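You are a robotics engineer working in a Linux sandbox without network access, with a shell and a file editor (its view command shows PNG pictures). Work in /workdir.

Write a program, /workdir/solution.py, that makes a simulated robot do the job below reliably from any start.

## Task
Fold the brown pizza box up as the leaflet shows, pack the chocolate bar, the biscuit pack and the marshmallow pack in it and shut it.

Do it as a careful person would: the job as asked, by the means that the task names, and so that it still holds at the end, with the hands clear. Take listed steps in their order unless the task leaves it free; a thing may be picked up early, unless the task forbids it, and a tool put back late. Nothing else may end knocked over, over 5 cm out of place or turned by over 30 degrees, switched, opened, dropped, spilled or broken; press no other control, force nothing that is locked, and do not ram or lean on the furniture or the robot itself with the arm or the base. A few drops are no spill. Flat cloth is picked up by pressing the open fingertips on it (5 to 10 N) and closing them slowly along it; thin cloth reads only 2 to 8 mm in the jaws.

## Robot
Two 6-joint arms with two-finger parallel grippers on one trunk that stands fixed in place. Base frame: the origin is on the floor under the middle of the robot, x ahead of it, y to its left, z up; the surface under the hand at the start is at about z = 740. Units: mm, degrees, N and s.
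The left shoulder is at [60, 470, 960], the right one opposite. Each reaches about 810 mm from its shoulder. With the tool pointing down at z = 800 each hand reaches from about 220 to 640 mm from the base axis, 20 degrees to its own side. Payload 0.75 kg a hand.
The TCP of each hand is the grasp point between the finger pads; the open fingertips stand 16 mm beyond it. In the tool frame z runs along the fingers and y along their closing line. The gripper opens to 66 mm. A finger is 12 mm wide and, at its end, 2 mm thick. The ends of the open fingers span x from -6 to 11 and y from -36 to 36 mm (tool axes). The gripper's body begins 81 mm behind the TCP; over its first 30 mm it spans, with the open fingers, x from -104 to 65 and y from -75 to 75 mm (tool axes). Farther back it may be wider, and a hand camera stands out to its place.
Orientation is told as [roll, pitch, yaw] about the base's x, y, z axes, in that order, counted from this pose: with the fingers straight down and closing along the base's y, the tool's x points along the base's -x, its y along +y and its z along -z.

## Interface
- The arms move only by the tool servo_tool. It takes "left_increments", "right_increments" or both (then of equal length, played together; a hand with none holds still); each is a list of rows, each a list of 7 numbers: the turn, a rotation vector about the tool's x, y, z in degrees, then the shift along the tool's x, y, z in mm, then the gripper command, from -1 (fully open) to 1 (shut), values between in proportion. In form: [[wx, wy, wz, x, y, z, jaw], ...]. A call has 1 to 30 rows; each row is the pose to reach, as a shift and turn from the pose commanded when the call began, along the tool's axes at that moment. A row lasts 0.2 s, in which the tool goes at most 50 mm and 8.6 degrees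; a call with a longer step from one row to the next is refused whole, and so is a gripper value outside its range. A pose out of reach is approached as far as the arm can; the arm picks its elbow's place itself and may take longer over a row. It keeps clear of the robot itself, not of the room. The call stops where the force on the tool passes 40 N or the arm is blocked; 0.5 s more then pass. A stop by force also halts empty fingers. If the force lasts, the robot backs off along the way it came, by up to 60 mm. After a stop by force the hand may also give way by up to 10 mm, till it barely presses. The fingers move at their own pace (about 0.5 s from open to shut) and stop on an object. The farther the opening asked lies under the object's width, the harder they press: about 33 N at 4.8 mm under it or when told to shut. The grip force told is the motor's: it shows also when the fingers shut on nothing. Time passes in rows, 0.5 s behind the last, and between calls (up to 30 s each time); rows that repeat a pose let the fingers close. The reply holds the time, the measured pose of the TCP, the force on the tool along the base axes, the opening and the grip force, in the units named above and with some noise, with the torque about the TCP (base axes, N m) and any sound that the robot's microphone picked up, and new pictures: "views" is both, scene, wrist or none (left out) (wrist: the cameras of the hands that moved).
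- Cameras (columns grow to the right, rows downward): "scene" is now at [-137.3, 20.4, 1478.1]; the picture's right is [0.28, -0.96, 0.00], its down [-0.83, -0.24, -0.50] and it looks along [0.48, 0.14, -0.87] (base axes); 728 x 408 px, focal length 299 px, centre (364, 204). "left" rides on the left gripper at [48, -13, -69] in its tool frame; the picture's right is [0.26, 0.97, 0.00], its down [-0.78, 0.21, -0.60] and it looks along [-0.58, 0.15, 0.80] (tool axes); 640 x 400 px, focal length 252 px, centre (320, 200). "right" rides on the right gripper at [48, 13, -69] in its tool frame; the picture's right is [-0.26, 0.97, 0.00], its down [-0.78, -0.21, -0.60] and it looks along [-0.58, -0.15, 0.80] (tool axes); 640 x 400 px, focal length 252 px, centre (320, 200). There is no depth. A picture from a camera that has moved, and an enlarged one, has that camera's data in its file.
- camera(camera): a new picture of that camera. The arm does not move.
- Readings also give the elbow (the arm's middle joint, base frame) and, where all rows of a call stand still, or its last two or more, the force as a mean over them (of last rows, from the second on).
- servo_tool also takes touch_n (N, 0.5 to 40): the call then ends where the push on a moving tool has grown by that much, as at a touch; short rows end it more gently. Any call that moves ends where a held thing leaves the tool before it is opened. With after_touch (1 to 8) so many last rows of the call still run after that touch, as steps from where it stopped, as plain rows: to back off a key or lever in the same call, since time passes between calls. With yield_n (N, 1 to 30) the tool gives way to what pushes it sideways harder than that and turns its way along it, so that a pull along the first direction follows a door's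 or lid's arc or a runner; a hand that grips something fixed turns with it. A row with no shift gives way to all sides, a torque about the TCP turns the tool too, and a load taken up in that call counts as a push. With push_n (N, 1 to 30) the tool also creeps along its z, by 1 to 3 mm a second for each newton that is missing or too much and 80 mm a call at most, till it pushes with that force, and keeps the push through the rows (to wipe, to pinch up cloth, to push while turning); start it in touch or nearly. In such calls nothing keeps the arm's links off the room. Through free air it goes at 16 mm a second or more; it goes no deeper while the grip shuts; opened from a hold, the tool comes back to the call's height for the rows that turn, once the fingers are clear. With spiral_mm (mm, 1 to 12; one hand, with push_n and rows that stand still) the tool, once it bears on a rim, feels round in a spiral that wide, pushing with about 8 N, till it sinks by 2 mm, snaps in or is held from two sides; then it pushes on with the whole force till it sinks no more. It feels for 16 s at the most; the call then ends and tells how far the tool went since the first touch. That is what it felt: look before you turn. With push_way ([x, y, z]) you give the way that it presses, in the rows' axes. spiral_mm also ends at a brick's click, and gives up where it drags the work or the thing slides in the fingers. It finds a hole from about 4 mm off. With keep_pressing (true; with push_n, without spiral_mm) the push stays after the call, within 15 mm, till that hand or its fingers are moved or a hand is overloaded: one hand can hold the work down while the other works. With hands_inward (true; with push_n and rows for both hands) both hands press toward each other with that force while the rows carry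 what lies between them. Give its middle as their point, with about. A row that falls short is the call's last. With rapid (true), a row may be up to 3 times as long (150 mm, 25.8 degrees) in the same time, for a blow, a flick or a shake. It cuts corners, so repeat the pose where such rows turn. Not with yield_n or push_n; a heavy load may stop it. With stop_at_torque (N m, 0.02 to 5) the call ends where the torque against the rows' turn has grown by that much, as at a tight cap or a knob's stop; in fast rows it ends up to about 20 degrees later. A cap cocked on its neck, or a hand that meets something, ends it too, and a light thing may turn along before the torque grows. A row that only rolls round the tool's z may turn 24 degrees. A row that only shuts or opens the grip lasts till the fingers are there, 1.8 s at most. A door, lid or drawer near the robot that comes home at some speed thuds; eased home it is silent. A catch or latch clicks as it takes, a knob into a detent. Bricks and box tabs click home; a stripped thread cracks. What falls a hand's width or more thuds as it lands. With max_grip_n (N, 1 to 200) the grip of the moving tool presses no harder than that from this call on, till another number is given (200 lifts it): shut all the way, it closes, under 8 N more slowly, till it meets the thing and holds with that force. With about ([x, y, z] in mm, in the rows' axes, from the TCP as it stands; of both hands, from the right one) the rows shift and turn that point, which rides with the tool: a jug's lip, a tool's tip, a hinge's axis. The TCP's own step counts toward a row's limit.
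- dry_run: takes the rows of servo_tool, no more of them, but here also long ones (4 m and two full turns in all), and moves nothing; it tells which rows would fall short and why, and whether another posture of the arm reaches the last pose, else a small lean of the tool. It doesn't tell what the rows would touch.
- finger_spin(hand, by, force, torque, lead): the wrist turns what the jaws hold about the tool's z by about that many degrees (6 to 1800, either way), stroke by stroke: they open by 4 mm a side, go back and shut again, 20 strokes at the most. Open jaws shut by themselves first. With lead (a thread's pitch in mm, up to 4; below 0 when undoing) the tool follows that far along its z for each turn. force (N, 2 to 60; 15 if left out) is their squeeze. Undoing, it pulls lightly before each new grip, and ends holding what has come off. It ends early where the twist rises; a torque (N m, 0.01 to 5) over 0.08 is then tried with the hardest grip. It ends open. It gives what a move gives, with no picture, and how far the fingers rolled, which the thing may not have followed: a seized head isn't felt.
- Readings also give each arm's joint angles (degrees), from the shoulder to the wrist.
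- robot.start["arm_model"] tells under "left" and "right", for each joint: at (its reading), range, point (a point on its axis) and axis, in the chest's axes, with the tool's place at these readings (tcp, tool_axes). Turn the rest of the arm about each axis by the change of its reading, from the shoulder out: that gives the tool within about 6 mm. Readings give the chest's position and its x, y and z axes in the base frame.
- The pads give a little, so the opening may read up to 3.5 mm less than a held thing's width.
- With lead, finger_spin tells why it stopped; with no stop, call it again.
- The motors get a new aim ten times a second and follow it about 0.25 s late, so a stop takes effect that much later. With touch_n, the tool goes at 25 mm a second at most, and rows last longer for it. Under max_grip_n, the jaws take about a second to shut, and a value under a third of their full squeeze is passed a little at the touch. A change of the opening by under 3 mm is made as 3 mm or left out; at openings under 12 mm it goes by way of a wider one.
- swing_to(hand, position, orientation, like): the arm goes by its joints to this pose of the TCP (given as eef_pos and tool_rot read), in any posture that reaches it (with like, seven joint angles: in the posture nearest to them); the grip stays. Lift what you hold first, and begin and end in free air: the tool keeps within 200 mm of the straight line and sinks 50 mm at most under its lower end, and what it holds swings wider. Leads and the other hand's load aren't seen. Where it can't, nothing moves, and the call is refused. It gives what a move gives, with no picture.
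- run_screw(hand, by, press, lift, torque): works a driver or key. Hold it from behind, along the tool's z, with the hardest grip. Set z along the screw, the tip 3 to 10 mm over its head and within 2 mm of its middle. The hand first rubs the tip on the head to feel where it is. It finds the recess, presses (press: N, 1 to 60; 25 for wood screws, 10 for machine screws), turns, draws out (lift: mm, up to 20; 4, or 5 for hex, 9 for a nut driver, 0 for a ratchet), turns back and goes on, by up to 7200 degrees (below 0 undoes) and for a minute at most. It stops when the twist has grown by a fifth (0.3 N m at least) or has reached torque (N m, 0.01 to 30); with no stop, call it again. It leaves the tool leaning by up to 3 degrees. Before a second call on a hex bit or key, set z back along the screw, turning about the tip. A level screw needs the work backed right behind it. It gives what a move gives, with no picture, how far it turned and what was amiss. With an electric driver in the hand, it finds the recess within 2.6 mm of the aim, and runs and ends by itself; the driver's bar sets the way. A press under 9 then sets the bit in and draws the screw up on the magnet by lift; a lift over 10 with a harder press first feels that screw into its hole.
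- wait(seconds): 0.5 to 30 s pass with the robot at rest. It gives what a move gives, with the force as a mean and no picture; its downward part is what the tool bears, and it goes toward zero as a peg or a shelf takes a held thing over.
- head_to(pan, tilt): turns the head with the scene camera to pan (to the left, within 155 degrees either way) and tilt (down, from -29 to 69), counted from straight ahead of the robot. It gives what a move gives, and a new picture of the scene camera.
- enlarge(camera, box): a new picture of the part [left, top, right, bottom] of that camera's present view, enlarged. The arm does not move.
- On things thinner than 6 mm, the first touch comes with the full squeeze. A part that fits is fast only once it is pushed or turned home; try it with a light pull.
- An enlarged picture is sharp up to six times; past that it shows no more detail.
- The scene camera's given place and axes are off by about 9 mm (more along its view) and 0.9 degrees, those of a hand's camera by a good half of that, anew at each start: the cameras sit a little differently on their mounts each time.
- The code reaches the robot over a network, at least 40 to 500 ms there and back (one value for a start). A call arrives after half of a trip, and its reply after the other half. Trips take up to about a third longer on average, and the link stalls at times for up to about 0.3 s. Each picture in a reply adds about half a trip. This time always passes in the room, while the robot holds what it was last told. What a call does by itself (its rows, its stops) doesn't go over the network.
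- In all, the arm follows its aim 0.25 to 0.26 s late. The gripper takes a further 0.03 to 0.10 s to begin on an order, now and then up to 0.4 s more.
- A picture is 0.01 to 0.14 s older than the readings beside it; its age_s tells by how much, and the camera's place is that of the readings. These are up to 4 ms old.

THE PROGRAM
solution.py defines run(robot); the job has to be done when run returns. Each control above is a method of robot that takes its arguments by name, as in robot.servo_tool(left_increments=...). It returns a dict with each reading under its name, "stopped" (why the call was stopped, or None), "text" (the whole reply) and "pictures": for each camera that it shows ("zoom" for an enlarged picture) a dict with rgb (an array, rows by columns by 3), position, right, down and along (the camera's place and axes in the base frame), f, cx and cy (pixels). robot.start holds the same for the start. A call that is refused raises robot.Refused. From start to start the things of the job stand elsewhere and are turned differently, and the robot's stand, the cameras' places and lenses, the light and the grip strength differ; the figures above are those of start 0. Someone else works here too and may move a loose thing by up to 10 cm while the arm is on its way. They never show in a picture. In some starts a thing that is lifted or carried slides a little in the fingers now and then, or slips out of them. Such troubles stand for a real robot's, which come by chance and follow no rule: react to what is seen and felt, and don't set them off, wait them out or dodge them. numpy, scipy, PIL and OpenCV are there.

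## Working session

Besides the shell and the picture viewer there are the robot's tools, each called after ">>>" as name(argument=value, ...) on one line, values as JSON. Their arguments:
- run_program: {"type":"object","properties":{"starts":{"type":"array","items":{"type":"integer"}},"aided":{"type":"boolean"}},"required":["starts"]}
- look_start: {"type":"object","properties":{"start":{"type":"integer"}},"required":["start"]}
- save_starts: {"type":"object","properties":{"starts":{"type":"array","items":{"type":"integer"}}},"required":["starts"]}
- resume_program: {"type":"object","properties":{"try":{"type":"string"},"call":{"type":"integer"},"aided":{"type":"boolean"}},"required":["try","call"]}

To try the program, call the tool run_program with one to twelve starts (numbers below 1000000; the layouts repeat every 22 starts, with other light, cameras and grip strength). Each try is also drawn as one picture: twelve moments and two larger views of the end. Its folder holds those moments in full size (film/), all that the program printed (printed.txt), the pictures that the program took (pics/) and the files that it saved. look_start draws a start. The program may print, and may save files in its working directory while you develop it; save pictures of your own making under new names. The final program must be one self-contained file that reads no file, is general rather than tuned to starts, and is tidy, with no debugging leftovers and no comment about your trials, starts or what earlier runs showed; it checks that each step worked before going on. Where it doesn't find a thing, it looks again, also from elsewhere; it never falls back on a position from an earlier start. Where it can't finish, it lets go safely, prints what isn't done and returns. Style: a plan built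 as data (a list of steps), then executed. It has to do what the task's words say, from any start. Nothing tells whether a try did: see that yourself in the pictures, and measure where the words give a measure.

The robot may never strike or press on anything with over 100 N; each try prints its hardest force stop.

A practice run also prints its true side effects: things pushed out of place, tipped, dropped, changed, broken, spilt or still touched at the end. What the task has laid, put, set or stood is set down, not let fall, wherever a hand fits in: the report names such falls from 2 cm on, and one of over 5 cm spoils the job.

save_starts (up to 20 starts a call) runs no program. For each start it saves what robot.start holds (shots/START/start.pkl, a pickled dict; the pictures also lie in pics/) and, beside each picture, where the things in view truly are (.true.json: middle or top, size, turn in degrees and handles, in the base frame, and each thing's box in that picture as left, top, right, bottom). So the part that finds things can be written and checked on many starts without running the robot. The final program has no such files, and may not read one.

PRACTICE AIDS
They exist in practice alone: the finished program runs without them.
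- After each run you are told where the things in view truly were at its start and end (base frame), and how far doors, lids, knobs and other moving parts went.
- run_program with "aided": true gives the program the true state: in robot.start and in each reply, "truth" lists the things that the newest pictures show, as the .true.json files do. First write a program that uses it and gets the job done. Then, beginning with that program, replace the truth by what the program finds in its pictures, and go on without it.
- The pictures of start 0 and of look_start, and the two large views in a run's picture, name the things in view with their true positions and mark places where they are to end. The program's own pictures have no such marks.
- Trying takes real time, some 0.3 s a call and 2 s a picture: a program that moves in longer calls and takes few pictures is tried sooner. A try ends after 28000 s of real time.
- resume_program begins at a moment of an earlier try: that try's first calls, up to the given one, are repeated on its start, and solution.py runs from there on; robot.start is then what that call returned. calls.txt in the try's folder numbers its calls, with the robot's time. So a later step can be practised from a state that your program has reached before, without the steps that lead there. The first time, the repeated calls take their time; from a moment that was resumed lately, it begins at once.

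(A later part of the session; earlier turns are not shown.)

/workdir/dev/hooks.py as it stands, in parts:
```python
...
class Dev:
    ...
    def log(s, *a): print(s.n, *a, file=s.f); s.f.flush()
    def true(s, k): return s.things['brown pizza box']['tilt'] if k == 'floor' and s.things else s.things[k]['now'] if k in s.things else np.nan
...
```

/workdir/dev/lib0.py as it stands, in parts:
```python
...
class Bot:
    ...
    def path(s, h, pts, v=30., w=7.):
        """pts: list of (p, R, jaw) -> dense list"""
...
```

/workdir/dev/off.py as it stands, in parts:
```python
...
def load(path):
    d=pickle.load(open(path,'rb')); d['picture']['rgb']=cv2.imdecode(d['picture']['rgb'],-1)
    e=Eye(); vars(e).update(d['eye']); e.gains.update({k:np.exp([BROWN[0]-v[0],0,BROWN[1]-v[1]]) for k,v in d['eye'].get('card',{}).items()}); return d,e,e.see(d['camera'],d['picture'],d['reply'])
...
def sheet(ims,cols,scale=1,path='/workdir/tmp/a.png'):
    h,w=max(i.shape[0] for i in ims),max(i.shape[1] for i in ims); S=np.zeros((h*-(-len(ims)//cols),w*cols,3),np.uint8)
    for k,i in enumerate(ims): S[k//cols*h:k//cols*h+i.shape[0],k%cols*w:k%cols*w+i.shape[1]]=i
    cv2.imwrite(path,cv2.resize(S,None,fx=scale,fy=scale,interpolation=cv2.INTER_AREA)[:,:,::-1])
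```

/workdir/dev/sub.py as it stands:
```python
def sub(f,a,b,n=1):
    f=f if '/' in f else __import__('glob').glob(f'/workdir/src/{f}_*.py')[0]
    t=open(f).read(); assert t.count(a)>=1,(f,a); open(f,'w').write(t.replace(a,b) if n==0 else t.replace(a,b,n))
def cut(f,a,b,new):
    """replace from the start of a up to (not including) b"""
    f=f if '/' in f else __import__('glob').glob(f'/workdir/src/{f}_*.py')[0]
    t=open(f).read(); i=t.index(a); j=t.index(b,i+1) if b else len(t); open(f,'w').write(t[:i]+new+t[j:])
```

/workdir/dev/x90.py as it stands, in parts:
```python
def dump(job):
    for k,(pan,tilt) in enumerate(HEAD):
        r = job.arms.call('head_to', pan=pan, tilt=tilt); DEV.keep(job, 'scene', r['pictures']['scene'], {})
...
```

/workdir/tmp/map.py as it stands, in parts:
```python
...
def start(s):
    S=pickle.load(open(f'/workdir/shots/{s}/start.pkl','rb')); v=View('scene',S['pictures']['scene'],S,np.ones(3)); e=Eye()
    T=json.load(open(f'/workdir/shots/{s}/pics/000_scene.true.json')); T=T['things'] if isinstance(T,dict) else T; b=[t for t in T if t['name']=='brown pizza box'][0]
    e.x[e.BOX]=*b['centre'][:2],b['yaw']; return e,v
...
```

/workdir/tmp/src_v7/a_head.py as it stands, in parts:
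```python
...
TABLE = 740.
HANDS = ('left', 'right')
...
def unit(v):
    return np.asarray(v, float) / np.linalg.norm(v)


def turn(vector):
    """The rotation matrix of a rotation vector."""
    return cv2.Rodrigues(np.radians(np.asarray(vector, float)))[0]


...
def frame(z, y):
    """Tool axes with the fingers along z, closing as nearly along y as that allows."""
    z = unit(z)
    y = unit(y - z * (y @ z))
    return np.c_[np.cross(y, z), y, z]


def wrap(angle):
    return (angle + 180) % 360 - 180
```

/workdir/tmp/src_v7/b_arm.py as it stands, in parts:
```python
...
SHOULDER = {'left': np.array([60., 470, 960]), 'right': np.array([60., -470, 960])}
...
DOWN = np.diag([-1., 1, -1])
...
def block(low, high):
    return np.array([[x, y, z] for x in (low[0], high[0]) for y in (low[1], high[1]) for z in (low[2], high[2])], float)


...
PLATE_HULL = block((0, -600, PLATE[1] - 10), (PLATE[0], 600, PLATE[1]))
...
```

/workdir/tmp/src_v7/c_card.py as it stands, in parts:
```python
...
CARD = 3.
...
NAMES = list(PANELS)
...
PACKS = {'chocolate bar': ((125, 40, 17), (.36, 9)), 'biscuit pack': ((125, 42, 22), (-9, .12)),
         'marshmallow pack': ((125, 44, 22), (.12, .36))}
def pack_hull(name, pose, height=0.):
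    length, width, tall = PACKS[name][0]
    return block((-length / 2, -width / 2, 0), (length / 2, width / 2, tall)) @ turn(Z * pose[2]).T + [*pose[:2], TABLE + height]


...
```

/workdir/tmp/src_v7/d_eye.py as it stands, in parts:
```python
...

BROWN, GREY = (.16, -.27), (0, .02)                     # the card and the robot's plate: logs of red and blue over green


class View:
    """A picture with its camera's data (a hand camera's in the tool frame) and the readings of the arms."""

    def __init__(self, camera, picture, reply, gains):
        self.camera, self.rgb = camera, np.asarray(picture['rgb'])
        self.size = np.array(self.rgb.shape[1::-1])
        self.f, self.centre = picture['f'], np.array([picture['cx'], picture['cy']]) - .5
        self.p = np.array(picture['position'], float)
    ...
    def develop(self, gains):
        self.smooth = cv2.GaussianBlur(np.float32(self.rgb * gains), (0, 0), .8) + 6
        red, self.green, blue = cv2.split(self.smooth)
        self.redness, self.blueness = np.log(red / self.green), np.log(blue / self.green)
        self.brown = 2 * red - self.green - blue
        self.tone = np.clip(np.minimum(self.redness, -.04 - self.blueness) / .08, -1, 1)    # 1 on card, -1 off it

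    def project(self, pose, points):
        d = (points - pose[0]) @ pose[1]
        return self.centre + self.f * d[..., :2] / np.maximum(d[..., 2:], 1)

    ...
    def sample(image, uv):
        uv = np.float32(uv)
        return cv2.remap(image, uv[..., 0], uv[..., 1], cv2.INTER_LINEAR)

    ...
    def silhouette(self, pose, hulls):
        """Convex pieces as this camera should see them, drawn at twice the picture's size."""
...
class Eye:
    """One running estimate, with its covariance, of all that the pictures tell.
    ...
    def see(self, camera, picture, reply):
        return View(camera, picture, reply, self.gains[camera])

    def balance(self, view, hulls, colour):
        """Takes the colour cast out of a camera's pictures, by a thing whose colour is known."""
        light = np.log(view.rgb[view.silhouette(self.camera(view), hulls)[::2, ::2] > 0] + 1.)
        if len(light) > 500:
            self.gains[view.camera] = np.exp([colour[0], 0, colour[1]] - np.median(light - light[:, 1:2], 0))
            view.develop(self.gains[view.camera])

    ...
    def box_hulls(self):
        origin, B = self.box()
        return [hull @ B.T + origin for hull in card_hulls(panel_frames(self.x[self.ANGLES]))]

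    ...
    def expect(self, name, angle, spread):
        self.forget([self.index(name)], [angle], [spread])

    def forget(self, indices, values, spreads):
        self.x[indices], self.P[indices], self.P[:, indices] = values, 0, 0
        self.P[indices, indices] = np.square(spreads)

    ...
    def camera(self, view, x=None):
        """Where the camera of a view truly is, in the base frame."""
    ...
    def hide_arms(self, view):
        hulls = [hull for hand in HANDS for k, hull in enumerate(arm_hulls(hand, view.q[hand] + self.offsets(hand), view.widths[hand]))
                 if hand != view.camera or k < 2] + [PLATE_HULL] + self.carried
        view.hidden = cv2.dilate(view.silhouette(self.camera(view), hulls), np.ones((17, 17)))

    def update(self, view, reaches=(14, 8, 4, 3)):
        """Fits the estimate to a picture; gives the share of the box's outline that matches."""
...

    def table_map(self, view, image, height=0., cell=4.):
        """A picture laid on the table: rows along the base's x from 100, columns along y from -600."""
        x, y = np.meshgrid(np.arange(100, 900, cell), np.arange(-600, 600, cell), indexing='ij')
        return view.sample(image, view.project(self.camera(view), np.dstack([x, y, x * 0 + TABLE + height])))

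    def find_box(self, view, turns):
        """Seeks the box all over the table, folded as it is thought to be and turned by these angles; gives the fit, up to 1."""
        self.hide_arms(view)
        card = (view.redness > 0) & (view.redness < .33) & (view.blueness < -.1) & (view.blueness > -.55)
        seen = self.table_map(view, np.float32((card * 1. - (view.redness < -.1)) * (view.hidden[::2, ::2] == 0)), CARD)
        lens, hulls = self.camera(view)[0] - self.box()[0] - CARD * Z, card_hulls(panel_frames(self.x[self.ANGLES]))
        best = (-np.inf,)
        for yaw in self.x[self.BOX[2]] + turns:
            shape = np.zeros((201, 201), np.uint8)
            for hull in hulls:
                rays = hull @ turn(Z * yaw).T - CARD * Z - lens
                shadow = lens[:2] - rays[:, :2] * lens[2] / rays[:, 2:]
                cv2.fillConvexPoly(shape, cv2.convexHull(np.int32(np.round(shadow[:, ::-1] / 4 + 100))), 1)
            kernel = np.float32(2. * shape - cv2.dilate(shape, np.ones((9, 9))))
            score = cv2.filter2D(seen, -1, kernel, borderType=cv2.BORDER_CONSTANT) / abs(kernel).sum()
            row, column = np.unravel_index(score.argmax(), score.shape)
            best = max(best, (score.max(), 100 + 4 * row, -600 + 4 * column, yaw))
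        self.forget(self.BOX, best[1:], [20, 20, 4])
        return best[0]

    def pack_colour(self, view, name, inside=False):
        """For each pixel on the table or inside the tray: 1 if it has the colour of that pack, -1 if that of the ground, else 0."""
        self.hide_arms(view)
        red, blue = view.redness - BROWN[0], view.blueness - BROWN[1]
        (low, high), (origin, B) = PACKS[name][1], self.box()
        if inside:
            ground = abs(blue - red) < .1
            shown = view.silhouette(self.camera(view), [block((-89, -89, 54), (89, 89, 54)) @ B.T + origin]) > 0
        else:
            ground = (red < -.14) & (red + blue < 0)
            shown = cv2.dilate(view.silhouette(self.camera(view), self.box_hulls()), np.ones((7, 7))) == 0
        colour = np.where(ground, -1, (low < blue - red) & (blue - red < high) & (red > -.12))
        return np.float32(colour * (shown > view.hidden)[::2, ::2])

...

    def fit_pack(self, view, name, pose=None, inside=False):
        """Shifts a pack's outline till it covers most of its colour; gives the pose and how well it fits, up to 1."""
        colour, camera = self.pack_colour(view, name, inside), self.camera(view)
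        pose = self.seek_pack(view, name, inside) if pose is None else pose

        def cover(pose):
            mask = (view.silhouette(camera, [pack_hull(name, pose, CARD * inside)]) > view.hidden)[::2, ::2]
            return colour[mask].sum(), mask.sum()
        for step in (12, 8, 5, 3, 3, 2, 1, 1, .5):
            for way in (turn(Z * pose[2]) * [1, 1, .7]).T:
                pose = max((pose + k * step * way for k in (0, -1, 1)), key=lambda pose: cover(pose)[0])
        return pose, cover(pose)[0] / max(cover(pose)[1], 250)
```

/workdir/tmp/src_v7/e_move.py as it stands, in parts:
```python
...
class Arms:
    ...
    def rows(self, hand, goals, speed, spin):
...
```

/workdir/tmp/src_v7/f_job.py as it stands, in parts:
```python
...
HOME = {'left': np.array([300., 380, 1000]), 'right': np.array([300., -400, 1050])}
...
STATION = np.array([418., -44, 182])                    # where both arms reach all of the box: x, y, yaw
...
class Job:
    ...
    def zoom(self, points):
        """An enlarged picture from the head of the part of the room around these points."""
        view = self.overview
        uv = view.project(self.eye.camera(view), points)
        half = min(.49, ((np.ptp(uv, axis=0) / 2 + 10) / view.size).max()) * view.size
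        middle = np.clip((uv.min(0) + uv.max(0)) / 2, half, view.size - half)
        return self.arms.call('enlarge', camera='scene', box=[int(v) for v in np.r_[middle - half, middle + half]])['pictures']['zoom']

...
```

```bash
cd /workdir && cat >> dev/off.py <<'E'
def home_reply():
    r={}
    for h in HANDS:
        R=frame(-Z,np.cross(Z,unit((HOME[h]-SHOULDER[h])*[1,1,0])))
        r.update({h+'_eef_pos':HOME[h],h+'_tool_rot':Rotation.from_matrix(R@DOWN.T).as_euler('xyz',degrees=True),h+'_grip_width':66.})
    return r
def pic(path):
    j=json.load(open(path[:-4]+'.json')); j['rgb']=cv2.imread(path)[:,:,::-1].copy(); return j
def late(path,box,zoom=None,back=25):
    """an Eye for a head picture of a final run, the tray folded"""
    e=Eye(); v=e.see('scene',pic(path),home_reply()); e.balance(v,[PLATE_HULL],GREY); e.x[Eye.BOX]=box
    for n in NAMES: e.expect(n,0 if n=='floor' else back if n=='back' else 0 if n=='lid' else 55 if n=='flap' else 90,2)
    e.forget(Eye.BOX,box,[6,6,2])
    if zoom:
        z=e.see('scene',pic(zoom),home_reply()); e.update(z,(24,14,8,4,3))
    return e,v
E
cat > tmp/t.py <<'E'
import sys; sys.path.insert(0,'/workdir/dev')
from off import *
ims=[]
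for run,name,ks,box in (('091_start203','marshmallow pack',(588,593,598,599,600,603),(428,-36,178)),('091_start209','chocolate bar',(630,636,637,638,641,646,647),(420,-37,179))):
  D=f'/workdir/runs/{run}/pics/'
  zs=sorted(glob.glob(D+'*zoom.png'))
  e0=Eye(); v=e0.see('scene',pic(D+'002_scene.png'),home_reply()); e0.balance(v,[PLATE_HULL],GREY); g1=e0.gains['scene'].copy()
  e0.x[Eye.BOX]=STATION if 'STATION' in globals() else (418,-44,182)
  v=e0.see('scene',pic(D+'003_scene.png'),home_reply()); e0.find_box(v,np.arange(-180,180,3)); z=e0.see('scene',pic(zs[0]),home_reply()); print(zs[0],e0.update(z,(24,14,8,4,3))); e0.balance(z,e0.box_hulls(),BROWN); print(g1,e0.gains['scene'])
  for k in ks:
    e,v=late(D+f'{k}_scene.png',box); e.gains['scene']=e0.gains['scene']; v.develop(e.gains['scene'])
    pose,fit=e.fit_pack(v,name); print(run,k,pose,round(fit,2))
    c=e.pack_colour(v,name); im=v.rgb.copy(); im[c>0]=(255,0,255); im[c<0]//=2
    cv2.polylines(im,[cv2.convexHull(np.int32(v.project(e.camera(v),pack_hull(name,pose))))],True,(0,255,255))
    if k in (588,599,630,636): ims.append(im)
sheet(ims,2)
E
python3 tmp/t.py
```

```text
/workdir/runs/091_start203/pics/004_zoom.png 0.9824561403508771
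[1. 1. 1.] [1. 1. 1.]
091_start203 588 [849.6 137.3  39.9] 0.81
091_start203 593 [855.6 112.   37.1] 0.81
091_start203 598 [866.3  90.7  36.4] 0.79
091_start203 599 [868.3  80.7  42. ] 0.74
091_start203 600 [858.9  92.3  36.4] 0.79
091_start203 603 [868.3  92.3  34.3] 0.8
/workdir/runs/091_start209/pics/004_zoom.png 0.9793510324483776
[1. 1. 1.] [1. 1. 1.]
091_start209 630 [250.3 241.3 108. ] 0.75
091_start209 636 [552. 276. 162.] 0.06
091_start209 637 [556. 276. 162.] 0.07
091_start209 638 [560.8 278.5 162. ] 0.07
091_start209 641 [556.8 274.5 162. ] 0.07
091_start209 646 [552.  276.  165.5] 0.07
091_start209 647 [556.  276.  158.5] 0.07
```

View /workdir/tmp/a.png

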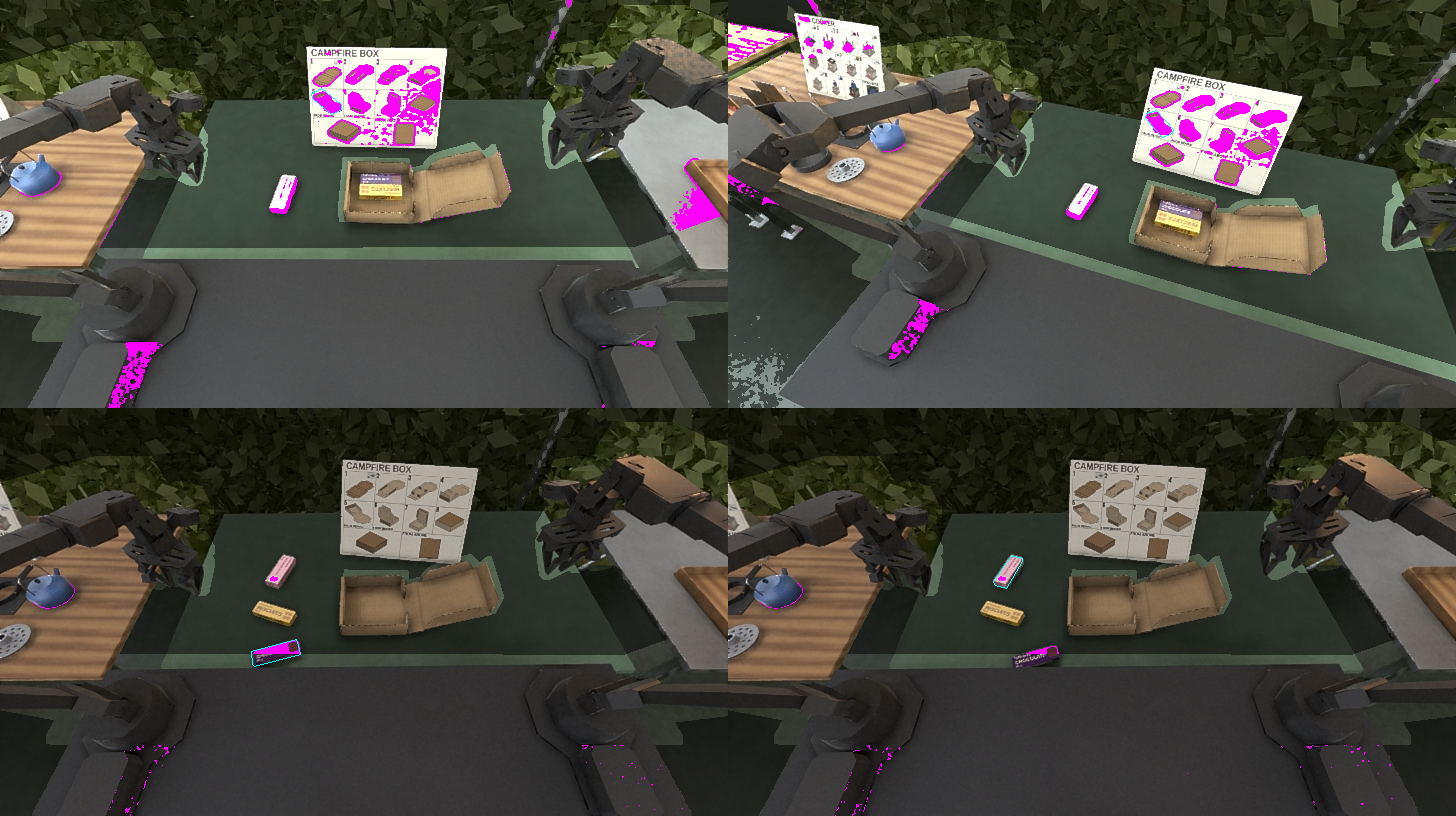

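```bash
cd /workdir && ls shots | wc -l && ls shots/1000 shots/1000/pics && head -c 700 shots/1000/pics/000_scene.true.json; echo; ls runs | sed 's/_start.*//' | sort | uniq -c | tail -16 | tr '\n' ' '; ls runs/089_start47 | grep -v "^s[0-9]\|^fit" | tr '\n' ' ' | tail -c 1500; du -sh runs; df -h /workdir | tail -1; nproc
```

```text
82
shots/1000:
pics
start.pkl

shots/1000/pics:
000_left.json
000_left.png
000_left.true.json
000_right.json
000_right.png
000_right.true.json
000_scene.json
000_scene.png
000_scene.true.json
{"time_s": 0.0, "things": [{"name": "brown pizza box", "centre": [385.0, -90.0, 741.0], "size": [183.0, 193.0, 3.0], "yaw": -157.0, "tilt": 0, "foot_top_z": [740.0, 743.0], "box": [413, 213, 494, 272]}, {"name": "chocolate bar", "centre": [308.0, 230.0, 748.0], "size": [125.0, 40.0, 17.0], "yaw": -3.0, "tilt": 0, "foot_top_z": [740.0, 757.0], "box": [325, 212, 355, 251]}, {"name": "brown pizza box inside", "top": [386.0, -92.0, 743.0], "size": [156.0, 156.0], "yaw": -157.0}, {"name": "biscuit pack", "centre": [371.0, 362.0, 751.0], "size": [125.0, 42.0, 22.0], "yaw": -153.0, "tilt": 0, "foot_top_z": [740.0, 762.0], "box": [301, 187, 317, 222]}, {"name": "marshmallow pack", "centre": [451.0, 
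      5 073      10 074       1 075       1 076       1 077       1 078       1 079      10 080      12 084       1 085       1 086       1 087       1 088      12 089       3 090      12 091  v165_scene.pkl v167_scene.pkl v171_scene.pkl v175_scene.pkl v177_scene.pkl v179_right.pkl v179_scene.pkl v182_left.pkl v182_scene.pkl v193_scene.pkl v195_right.pkl v195_scene.pkl v198_left.pkl v198_scene.pkl v209_scene.pkl v211_left.pkl v211_scene.pkl v214_right.pkl v214_scene.pkl v225_scene.pkl v227_left.pkl v227_scene.pkl v230_right.pkl v230_scene.pkl v241_scene.pkl v243_scene.pkl v248_left.pkl v248_scene.pkl v261_left.pkl v261_scene.pkl v287_scene.pkl v289_scene.pkl v294_right.pkl v294_scene.pkl v308_right.pkl v308_scene.pkl v313_scene.pkl v315_scene.pkl v319_scene.pkl v324_scene.pkl v326_scene.pkl v328_scene.pkl v332_right.pkl v332_scene.pkl v348_right.pkl v348_scene.pkl v362_scene.pkl v364_scene.pkl v369_right.pkl v369_scene.pkl v385_right.pkl v385_scene.pkl v401_right.pkl v401_scene.pkl v416_right.pkl v416_scene.pkl v433_scene.pkl v435_scene.pkl v439_scene.pkl v444_scene.pkl v446_scene.pkl v448_scene.pkl v450_scene.pkl v452_scene.pkl v454_scene.pkl v459_right.pkl v459_scene.pkl v475_right.pkl v475_scene.pkl v489_right.pkl v489_scene.pkl v506_scene.pkl v508_scene.pkl v512_right.pkl v512_scene.pkl v520_scene.pkl v522_left.pkl v523_left.pkl v528_left.pkl v528_scene.pkl v533_scene.pkl v535_left.pkl v536_left.pkl v540_left.pkl v540_scene.pkl v545_scene.pkl v547_left.pkl v553_left.pkl v554_left.pkl v559_left.pkl v559_scene.pkl v564_scene.pkl v565_scene.pkl v567_scene.pkl v573_scene.pkl v578_scene.pkl v582_scene.pkl v585_scene.pkl v588_scene.pkl v591_scene.pkl v606_scene.pkl 9.9G	runs
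/dev/vda        252G   12G   70G  15% /
2
```

```bash
cd /workdir && cat > dev/mkset.py <<'E'
"""test set for the pack finder: list of dict(tag, eye, camera, picture, reply, packs)"""
import sys; sys.path.insert(0,'/workdir/dev')
from off import *
S=[]
def keep(tag,e,picture,reply,things):
    S.append(dict(tag=tag,eye={a:b for a,b in vars(e).items() if a!='last'},picture=dict(picture),reply={k:v for k,v in reply.items() if k not in('pictures','truth')},packs={n:np.array([*things[n]['centre'][:2],things[n]['yaw']]) for n in PACKS if n in things}))
for d in sorted(glob.glob('shots/*'),key=lambda d:int(d[6:])):
    r=pickle.load(open(d+'/start.pkl','rb')); T={t['name']:t for t in json.load(open(d+'/pics/000_scene.true.json'))['things']}
    if 'brown pizza box' not in T: continue
    b=T['brown pizza box']; e=Eye(); v=e.see('scene',r['pictures']['scene'],r); e.balance(v,[PLATE_HULL],GREY); e.forget(Eye.BOX,[*b['centre'][:2],b['yaw']],[1,1,.5]); sh=e.update(v,(8,4,3))
    e.hide_arms(v); m=(v.silhouette(e.camera(v),e.box_hulls())>v.hidden)[::2,::2]; light=np.log(v.rgb[m]+1.); e.gains['scene']=np.exp([BROWN[0],0,BROWN[1]]-np.median(light-light[:,1:2],0))
    keep('s'+d[6:],e,r['pictures']['scene'],r,T)
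for d in sorted(glob.glob('runs/08[049]_*')+glob.glob('runs/07[34]_*')):
    if not os.path.exists(d+'/ck14.pkl'): continue
    c=pickle.load(open(d+'/ck14.pkl','rb')); late_=[p for p in sorted(glob.glob(d+'/pics/*_scene.png')) if int(os.path.basename(p)[:3])>=c['n']]
    if not late_: continue
    e=Eye(); vars(e).update(c['eye']); e.gains.update({k:np.exp([BROWN[0]-v[0],0,BROWN[1]-v[1]]) for k,v in c['eye'].get('card',{}).items()})
    keep(d[5:8]+'_'+d[14:],e,pic(late_[0]),home_reply(),c['things'])
for run,ks,box,packs in (('091_start203',(559,588,599,600),(428,-36,178),{'marshmallow pack':(431,251,173)}),('091_start209',(636,637,638),(420,-37,179),{'chocolate bar':(222,215,105),'biscuit pack':(394,261,-110),'marshmallow pack':(570,266,161)})):
  D=f'/workdir/runs/{run}/pics/'; zs=sorted(glob.glob(D+'*zoom.png'))
  e0=Eye(); v=e0.see('scene',pic(D+'002_scene.png'),home_reply()); e0.balance(v,[PLATE_HULL],GREY); e0.x[Eye.BOX]=(418,-44,182)
  v=e0.see('scene',pic(D+'003_scene.png'),home_reply()); e0.find_box(v,np.arange(-180,180,3)); z=e0.see('scene',pic(zs[0]),home_reply()); e0.update(z,(24,14,8,4,3)); e0.balance(z,e0.box_hulls(),BROWN)
  for k in ks:
    e,v=late(D+f'{k}_scene.png',box); e.gains['scene']=e0.gains['scene']
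    keep(f'{run[9:]}_{k}',e,pic(D+f'{k}_scene.png'),home_reply(),{n:dict(centre=p,yaw=p[2]) for n,p in packs.items()})
pickle.dump(S,open('tmp/set.pkl','wb')); print(len(S))
E
python3 dev/mkset.py && cat > tmp/t.py <<'E'
import sys; sys.path.insert(0,'/workdir/dev')
from off import *
S=pickle.load(open('tmp/set.pkl','rb')); rows=[]; ims=[]
for s in S:
    e=Eye(); vars(e).update(s['eye']); v=e.see('scene',s['picture'],s['reply']); e.hide_arms(v)
    g=(v.redness<-.1)&(v.hidden[::2,::2]==0); t=e.table_map(v,np.float32(g))[40:120,90:210]>.9
    tab=[np.median(e.table_map(v,I)[40:120,90:210][t]) for I in (v.green,v.redness,v.blueness)]
    r=[]
    for n in PACKS:
        if n not in s['packs']: r+=[np.nan]*4; continue
        m=(cv2.erode(v.silhouette(e.camera(v),[pack_hull(n,s['packs'][n])]),np.ones((5,5)))>v.hidden)[::2,::2]
        r+=[np.median(I[m]) if m.sum()>100 else np.nan for I in (v.green/tab[0],v.redness,v.blueness)]+[(v.rgb[m].max(1)>248).mean() if m.sum()>100 else np.nan]
    rows.append(tab+r)
R=np.array(rows); np.set_printoptions(precision=2)
for q in (0,5,50,95,100): print(q,np.nanpercentile(R,q,axis=0))
for k in np.argsort(-np.nan_to_num(R[:,-1]))[:12]: print(S[k]['tag'],R[k])
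E
python3 tmp/t.py
```

```text
130
0 [83.48 -0.22 -0.2   0.47  0.06 -0.31  0.    1.28  0.12 -1.3   0.    1.2   0.03  0.01  0.  ]
5 [91.65 -0.22 -0.19  0.51  0.13 -0.3   0.    1.37  0.14 -0.94  0.    1.4   0.18  0.05  0.  ]
50 [103.76  -0.21  -0.17   0.71   0.19   0.26   0.     1.57   0.16  -0.4    0.     1.58   0.23   0.07   0.04]
95 [126.32  -0.19  -0.16   1.12   0.32   0.36   0.01   1.7    0.22  -0.37   0.22   1.73   0.27   0.09   0.44]
100 [150.91  -0.17  -0.16   1.18   0.46   0.39   0.06   1.79   0.24  -0.35   0.44   1.84   0.29   0.09   0.65]
s1052 [126.32  -0.19  -0.17   0.76   0.16   0.25   0.     1.51   0.15  -0.44   0.38   1.66   0.14   0.08   0.65]
s5 [123.64  -0.19  -0.17   0.51   0.31   0.3    0.     1.62   0.12  -0.38   0.44   1.61   0.18   0.07   0.62]
203_599 [148.55  -0.17  -0.19    nan    nan    nan    nan    nan    nan    nan    nan   1.6    0.04   0.01   0.56]
203_559 [147.35  -0.17  -0.19    nan    nan    nan    nan    nan    nan    nan    nan   1.61   0.03   0.01   0.56]
203_588 [150.08  -0.17  -0.19    nan    nan    nan    nan    nan    nan    nan    nan   1.58   0.03   0.01   0.56]
203_600 [150.91  -0.17  -0.19    nan    nan    nan    nan    nan    nan    nan    nan   1.57   0.03   0.01   0.55]
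080_38 [119.24  -0.19  -0.19   1.01   0.19  -0.3    0.     1.63   0.14  -0.4    0.4    1.6    0.18   0.06   0.45]
s1042 [130.75  -0.19  -0.17   0.56   0.24   0.26   0.01   1.28   0.24  -1.22   0.     1.51   0.22   0.07   0.43]
s12 [122.9   -0.2   -0.17   0.54   0.28   0.34   0.     1.48   0.16  -0.44   0.38   1.44   0.24   0.08   0.42]
s15 [126.31  -0.19  -0.17   0.64   0.22   0.28   0.     1.55   0.14  -0.38   0.38   1.45   0.23   0.07   0.42]
s13 [117.71  -0.19  -0.17   0.65   0.22   0.27   0.06   1.65   0.17  -0.39   0.16   1.67   0.23   0.03   0.4 ]
089_90 [115.44  -0.21  -0.18   1.14   0.16  -0.28   0.     1.35   0.19  -0.71   0.1    1.58   0.18   0.06   0.38]
```

```bash
cd /workdir && cat > tmp/t.py <<'E'
import sys; sys.path.insert(0,'/workdir/dev')
from off import *
S={s['tag']:s for s in pickle.load(open('tmp/set.pkl','rb'))}; ims=[]
for tag in ('080_38','089_90','s1052','s5','s1042','203_559','209_636','s1003','089_47'):
    s=S[tag]; e=Eye(); vars(e).update(s['eye']); v=e.see('scene',s['picture'],s['reply'])
    for n in PACKS:
        if n in s['packs']:
            c=v.project(e.camera(v),np.r_[s['packs'][n][:2],750]); ims.append(cv2.resize(cv2.getRectSubPix(v.rgb,(70,56),tuple(c)),None,fx=2.5,fy=2.5,interpolation=cv2.INTER_NEAREST))
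        else: ims.append(np.zeros((5,5,3),np.uint8))
sheet(ims,9)
E
python3 tmp/t.py
```

```text
(no output)
```

View /workdir/tmp/a.png

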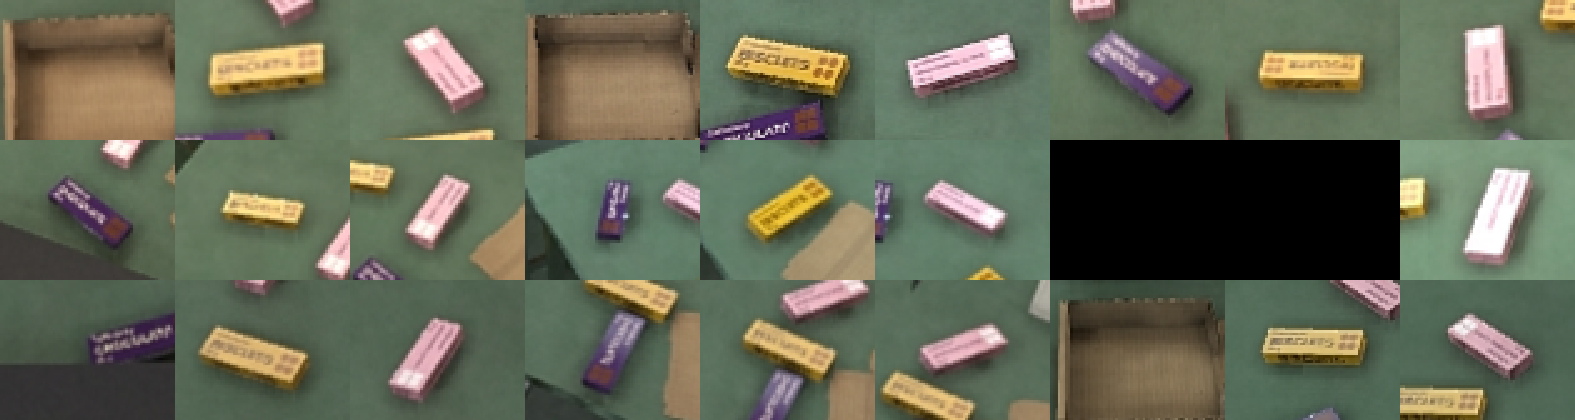

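```bash
cd /workdir && sed -i 's/ck14/ck13/g' dev/mkset.py && python3 dev/mkset.py && cat dev/sub.py && cat > tmp/e.py <<'E'
import sys; sys.path.insert(0,'/workdir/dev')
from sub import *
cut('d','    def pack_colour(','    def fit_pack(','''    def in_sight(self, view):
        """The pixels that show neither the robot nor the box."""
        self.hide_arms(view)
        box = cv2.dilate(view.silhouette(self.camera(view), self.box_hulls()), np.ones((7, 7)))
        return (box | view.hidden)[::2, ::2] == 0

    def bulk(self, view):
        """A map of the table with 1 wherever a thing shows that is too large for a pack, as the leaflet is."""
        solid = np.uint8(self.table_map(view, np.float32(self.in_sight(view) & (view.redness > TABLE_REDNESS))) > .5)
        return solid & cv2.dilate(cv2.erode(solid, disc(18)), disc(27))

    def pack_colour(self, view, name, inside=False):
        """For each pixel on the table or inside the tray: 1 if it has the colour of that pack, -1 if that of the ground, else 0."""
        glare = view.rgb[..., 0] > 246                  # its red is stronger than the picture tells
        red, blue = np.where(glare, .06, view.redness - BROWN[0]), view.blueness - BROWN[1]
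        (low, high), (origin, B), shown = PACKS[name][1], self.box(), self.in_sight(view)
        if inside:
            ground = (abs(blue - red) < .1) & ~glare
            shown = (view.silhouette(self.camera(view), [block((-89, -89, 54), (89, 89, 54)) @ B.T + origin]) > view.hidden)[::2, ::2]
        else:
            ground = (red < -.14) & (red + blue < 0)
        return np.float32(shown * np.where(ground, -1, (low < blue - red) & (blue - red < high) & (red > -.12)))

    def seek_pack(self, view, name, inside=False):
        """The place that is most like that pack: x, y, yaw."""
        seen, best = self.table_map(view, np.float32(self.pack_colour(view, name, inside) > 0), 12), (-np.inf,)
        if not inside:
            seen -= cv2.dilate(self.bulk(view), disc(3))
        grid = np.dstack(np.mgrid[-24:25, -24:25]) * CELL
        for yaw in range(0, 180, 6):
            beyond = (abs(grid @ turn(Z * yaw)[:2, :2]) - np.array(PACKS[name][0][:2]) / 2).max(2)
            within, around = beyond < 0, (beyond > 10) & (beyond < 26)
            score = cv2.filter2D(seen.clip(0), -1, np.float32(within / within.sum() - around / around.sum()), borderType=cv2.BORDER_CONSTANT)
            best = max(best, (score.max(), *MAP[np.unravel_index(score.argmax(), score.shape)], yaw))
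        return np.array(best[1:], float)

''')
sub('d','''            mask = (view.silhouette(camera, [pack_hull(name, pose, CARD * inside)]) > view.hidden)[::2, ::2]
            return colour[mask].sum(), mask.sum()
''','''            mask = view.silhouette(camera, [pack_hull(name, pose, CARD * inside)])[::2, ::2] > 0
            return colour[mask].sum(), max((view.hidden[::2, ::2][mask] == 0).sum(), .85 * mask.sum(), 250)
''')
sub('d','cover(pose)[0] / max(cover(pose)[1], 250)','np.divide(*cover(pose))')
cut('d','    def table_map(','    def find_box(','''    def table_map(self, view, image, height=0.):
        """A picture laid on the table, as a map."""
        return view.sample(image, view.project(self.camera(view), np.dstack([MAP, np.full(MAP.shape[:2], TABLE + height)])))

''')
sub('d','''            row, column = np.unravel_index(score.argmax(), score.shape)
            best = max(best, (score.max(), 100 + 4 * row, -600 + 4 * column, yaw))
        self.forget''','''            best = max(best, (score.max(), *MAP[np.unravel_index(score.argmax(), score.shape)], yaw))
        self.forget''')
sub('d','shadow[:, ::-1] / 4 + 100','shadow[:, ::-1] / CELL + 100')
sub('d','(view.redness < -.1)) *','(view.redness < TABLE_REDNESS)) *')
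sub('d','''logs of red and blue over green

''','''logs of red and blue over green
TABLE_REDNESS = -.1                                     # the green table is less red than this
CELL = 4.
MAP = np.dstack(np.mgrid[100:900:CELL, -600:600:CELL])  # x and y of each cell in a map of the table


def disc(radius):
    return cv2.getStructuringElement(cv2.MORPH_ELLIPSE, (2 * radius + 1,) * 2)

''')
E
python3 tmp/e.py && cat > dev/tp.py <<'E'
import sys; sys.path.insert(0,'/workdir/dev')
from off import *
S=pickle.load(open('tmp/set.pkl','rb')); gain=float(sys.argv[1]); step=int(sys.argv[2]); good={n:[] for n in PACKS}
for s in S[::-1][::step]:
    e=Eye(); vars(e).update(s['eye']); p=dict(s['picture']); p['rgb']=np.uint8(np.clip(np.asarray(p['rgb'])*gain,0,255)); v=e.see('scene',p,s['reply'])
    for n in PACKS:
        pose,fit=e.fit_pack(v,n); t=s['packs'].get(n); vis=0
        if t is not None:
            m=v.silhouette(e.camera(v),[pack_hull(n,t)])[::2,::2]>0; vis=e.in_sight(v)[m].mean()
        err=99 if t is None else np.linalg.norm(np.r_[pose[:2]-t[:2],wrap(2*(pose[2]-t[2]))/2])
        if err<22 and vis>.9: good[n].append((fit,err))
        if (fit>.3 and err>22) or (fit<.5 and vis>.7): print(s['tag'],n,pose,round(fit,2),t,'vis %.2f'%vis)
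for n,g in good.items(): print(n,len(g),'fit',np.percentile(np.array(g)[:,0],(0,5,50)).round(2).tolist(),'err',np.percentile(np.array(g)[:,1],(50,95,100)))
E
time python3 dev/tp.py 1 1
```

```text
130
def sub(f,a,b,n=1):
    f=f if '/' in f else __import__('glob').glob(f'/workdir/src/{f}_*.py')[0]
    t=open(f).read(); assert t.count(a)>=1,(f,a); open(f,'w').write(t.replace(a,b) if n==0 else t.replace(a,b,n))
def cut(f,a,b,new):
    """replace from the start of a up to (not including) b"""
    f=f if '/' in f else __import__('glob').glob(f'/workdir/src/{f}_*.py')[0]
    t=open(f).read(); i=t.index(a); j=t.index(b,i+1) if b else len(t); open(f,'w').write(t[:i]+new+t[j:])
203_559 chocolate bar [271.  244.3  72. ] 0.72 None vis 0.00
203_559 biscuit pack [441.  388.1  98.5] 0.87 None vis 0.00
s1056 marshmallow pack [861.1 185.9  42. ] 0.76 [528. 350.  77.] vis 1.00
chocolate bar 104 fit [0.62, 0.67, 0.74] err [3.2 6.7 7.8]
biscuit pack 126 fit [0.85, 0.91, 0.95] err [ 3.3  8.8 14. ]
marshmallow pack 125 fit [0.81, 0.85, 0.92] err [ 3.5 16.  21.4]
real	1m12.296s
user	1m11.390s
sys	0m0.314s
```

```bash
cd /workdir && cat > tmp/t.py <<'E'
import sys; sys.path.insert(0,'/workdir/dev')
from off import *
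S={s['tag']:s for s in pickle.load(open('tmp/set.pkl','rb'))}; ims=[]
for tag in sys.argv[2:]:
    s=S[tag]; e=Eye(); vars(e).update(s['eye']); p=dict(s['picture']); p['rgb']=np.uint8(np.clip(np.asarray(p['rgb'])*float(sys.argv[1]),0,255)); v=e.see('scene',p,s['reply'])
    c=e.pack_colour(v,'marshmallow pack'); im=v.rgb.copy(); im[c>0]=(255,0,255); im[~e.in_sight(v)]//=2
    m=e.table_map(v,im); m[e.bulk(v)>0,1]=255
    ims+=[im,cv2.resize(m[::-1,::-1],None,fx=2,fy=2)]
sheet(ims,2)
E
python3 tmp/t.py 1 s1056
```

```text
(no output)
```

View /workdir/tmp/a.png

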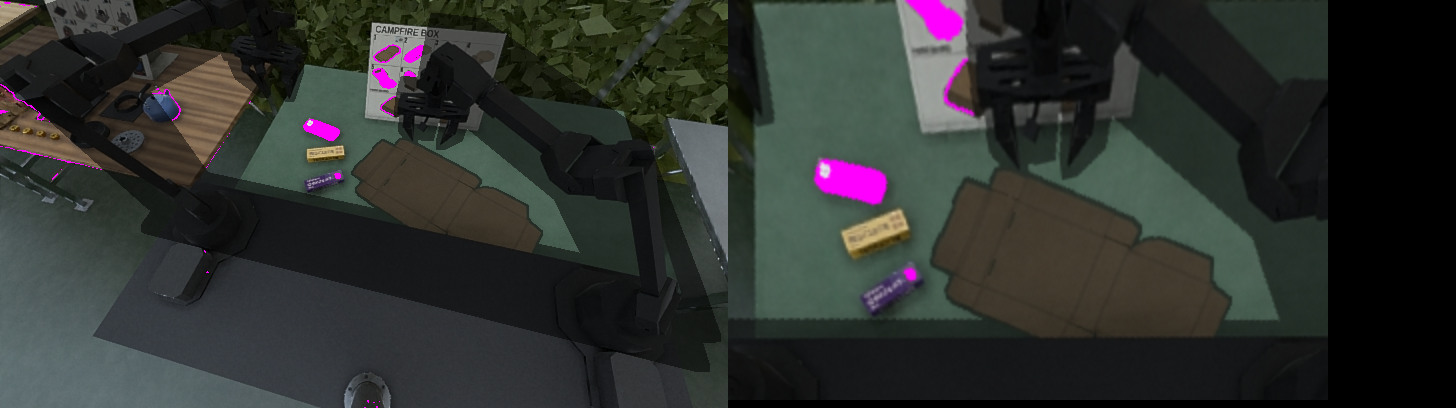

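```bash
cd /workdir && cat > tmp/e.py <<'E'
import sys; sys.path.insert(0,'/workdir/dev')
from sub import *
cut('d','    def seek_pack(','    def fit_pack(','''    def seek_pack(self, view, name, inside=False):
        """The place that has most of that pack's colour, and least around it that is not the ground: x, y, yaw."""
        own = other = self.table_map(view, np.float32(self.pack_colour(view, name, inside) > 0), 12)
        if not inside:
            own, other = own * (1 - cv2.dilate(self.bulk(view), disc(3))), self.solid(view)
        grid, best = np.dstack(np.mgrid[-24:25, -24:25]) * CELL, (-np.inf,)
        for yaw in range(0, 180, 6):
            beyond = (abs(grid @ turn(Z * yaw)[:2, :2]) - np.array(PACKS[name][0][:2]) / 2).max(2)
            score = share_of(own, beyond < 0) - .8 * share_of(other, (beyond > 14) & (beyond < 30))
            best = max(best, (score.max(), *MAP[np.unravel_index(score.argmax(), score.shape)], yaw))
        return np.array(best[1:], float)

''')
cut('d','    def bulk(','    def pack_colour(','''    def solid(self, view):
        """A map with 1 wherever a thing shows on the table, other than the box."""
        return np.float32(self.table_map(view, np.float32(self.in_sight(view) & (view.redness > TABLE_REDNESS)), 12) > .5)

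    def bulk(self, view):
        """The same for things that are too large for a pack, as the leaflet is."""
        solid = self.solid(view)
        return solid * cv2.dilate(cv2.erode(solid, disc(18)), disc(27))

''')
sub('d','''(2 * radius + 1,) * 2)

''','''(2 * radius + 1,) * 2)


def share_of(values, shape):
    """For each cell of a map, the weighted mean of its values under a shape that is laid there."""
    return cv2.filter2D(values, -1, np.float32(shape / abs(shape).sum()), borderType=cv2.BORDER_CONSTANT)

''')
sub('d','''            kernel = np.float32(2. * shape - cv2.dilate(shape, np.ones((9, 9))))
            score = cv2.filter2D(seen, -1, kernel, borderType=cv2.BORDER_CONSTANT) / abs(kernel).sum()
''','''            score = share_of(seen, 2. * shape - cv2.dilate(shape, np.ones((9, 9))))
''')
E
python3 tmp/e.py; (python3 dev/tp.py 1 1 > tmp/o1.txt &  python3 dev/tp.py 1.35 2 > tmp/o2.txt; wait); cat tmp/o1.txt; echo; cut -c1-120 tmp/o2.txt | head -40
```

```text
203_559 chocolate bar [271.  244.3  72. ] 0.72 None vis 0.00
203_559 biscuit pack [441.  388.1  98.5] 0.87 None vis 0.00
chocolate bar 104 fit [0.62, 0.67, 0.74] err [3.2 6.7 7.8]
biscuit pack 126 fit [0.85, 0.91, 0.95] err [ 3.4  9.1 14. ]
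marshmallow pack 126 fit [0.81, 0.85, 0.93] err [ 3.7 15.5 21.4]

203_559 chocolate bar [271.  244.3  72. ] 0.64 None vis 0.00
203_559 biscuit pack [441.3 388.9  99.5] 0.57 None vis 0.00
chocolate bar 51 fit [0.62, 0.63, 0.72] err [3.1 6.6 7.7]
biscuit pack 63 fit [0.79, 0.86, 0.93] err [ 3.6  7.9 14.6]
marshmallow pack 62 fit [0.56, 0.87, 0.95] err [ 3.6 16.2 19.6]
```

```bash
cd /workdir && cat > dev/tq.py <<'E'
import sys; sys.path.insert(0,'/workdir/dev')
from off import *
import re
gain=float(sys.argv[1]); ins={n:[[],[]] for n in PACKS}; near={n:[] for n in PACKS}
def get(path):
    d,e,v=load(path); d['picture']['rgb']=np.uint8(np.clip(d['picture']['rgb']*gain,0,255)); return d,e,e.see(d['camera'],d['picture'],d['reply'])
for D in sorted(glob.glob('runs/08[49]_*')):
    for l in open(D+'/log.txt'):
        m=re.match(r'(\d+) inside (\w+ \w+) .* (\S+)$',l)
        if m:
            p=[p for p in sorted(glob.glob(D+'/v*_scene.pkl')) if int(p.split('/')[-1][1:4])<=int(m[1])][-1]; d,e,v=get(p); e.update(v,(24,14,8,4,3))
            fit=e.fit_pack(v,m[2],inside=True)[1]; ins[m[2]][float(m[3])>.35].append(fit)
        m=re.match(r'(\d+) near \[(.*?)\] (\S+) \[(.*)\]',l)
        if m and float(m[3])>.6:
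            d,e,v=get(f'{D}/v{m[1]}_left.pkl'); old=np.array(m[2].split(),float); t=np.array(m[4].split(),float)
            n=min(PACKS,key=lambda n:np.linalg.norm(np.array(d['things'][n]['centre'][:2])-t[:2]) if n in d['things'] else 999)
            pose,fit=e.fit_pack(v,n,old+[6,-6,3]); near[n].append((fit,float(m[3]),np.linalg.norm(pose-old)))
np.set_printoptions(precision=2)
for n in PACKS: print(n,'absent max',round(max(ins[n][0]),2),'present',np.percentile(ins[n][1],(0,10,50)),'near fit',np.percentile(np.array(near[n])[:,0],(0,10,50)),'old',np.percentile(np.array(near[n])[:,1],(0,10,50)),'shift',np.percentile(np.array(near[n])[:,2],(50,100)))
E
(python3 dev/tq.py 1 > tmp/o1.txt 2>&1 &  python3 dev/tq.py 1.5 > tmp/o2.txt 2>&1; wait); cat tmp/o1.txt tmp/o2.txt
```

```text
chocolate bar absent max 0.0 present [0.77 0.79 0.82] near fit [0.7  0.73 0.77] old [0.7  0.73 0.77] shift [0.35 3.62]
biscuit pack absent max 0.21 present [0.79 0.8  0.84] near fit [0.94 0.97 0.99] old [0.89 0.97 1.  ] shift [0.39 4.07]
marshmallow pack absent max 0.13 present [0.63 0.64 0.67] near fit [0.79 0.82 0.88] old [0.79 0.82 0.86] shift [0.47 2.82]
chocolate bar absent max 0.0 present [0.71 0.74 0.76] near fit [0.69 0.75 0.77] old [0.7  0.73 0.77] shift [0.35 3.62]
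biscuit pack absent max 0.4 present [0.8  0.84 0.88] near fit [0.93 0.97 0.99] old [0.89 0.97 1.  ] shift [0.38 4.07]
marshmallow pack absent max 0.12 present [0.64 0.7  0.73] near fit [0.89 0.91 0.95] old [0.79 0.82 0.86] shift [0.47 1.26]
```

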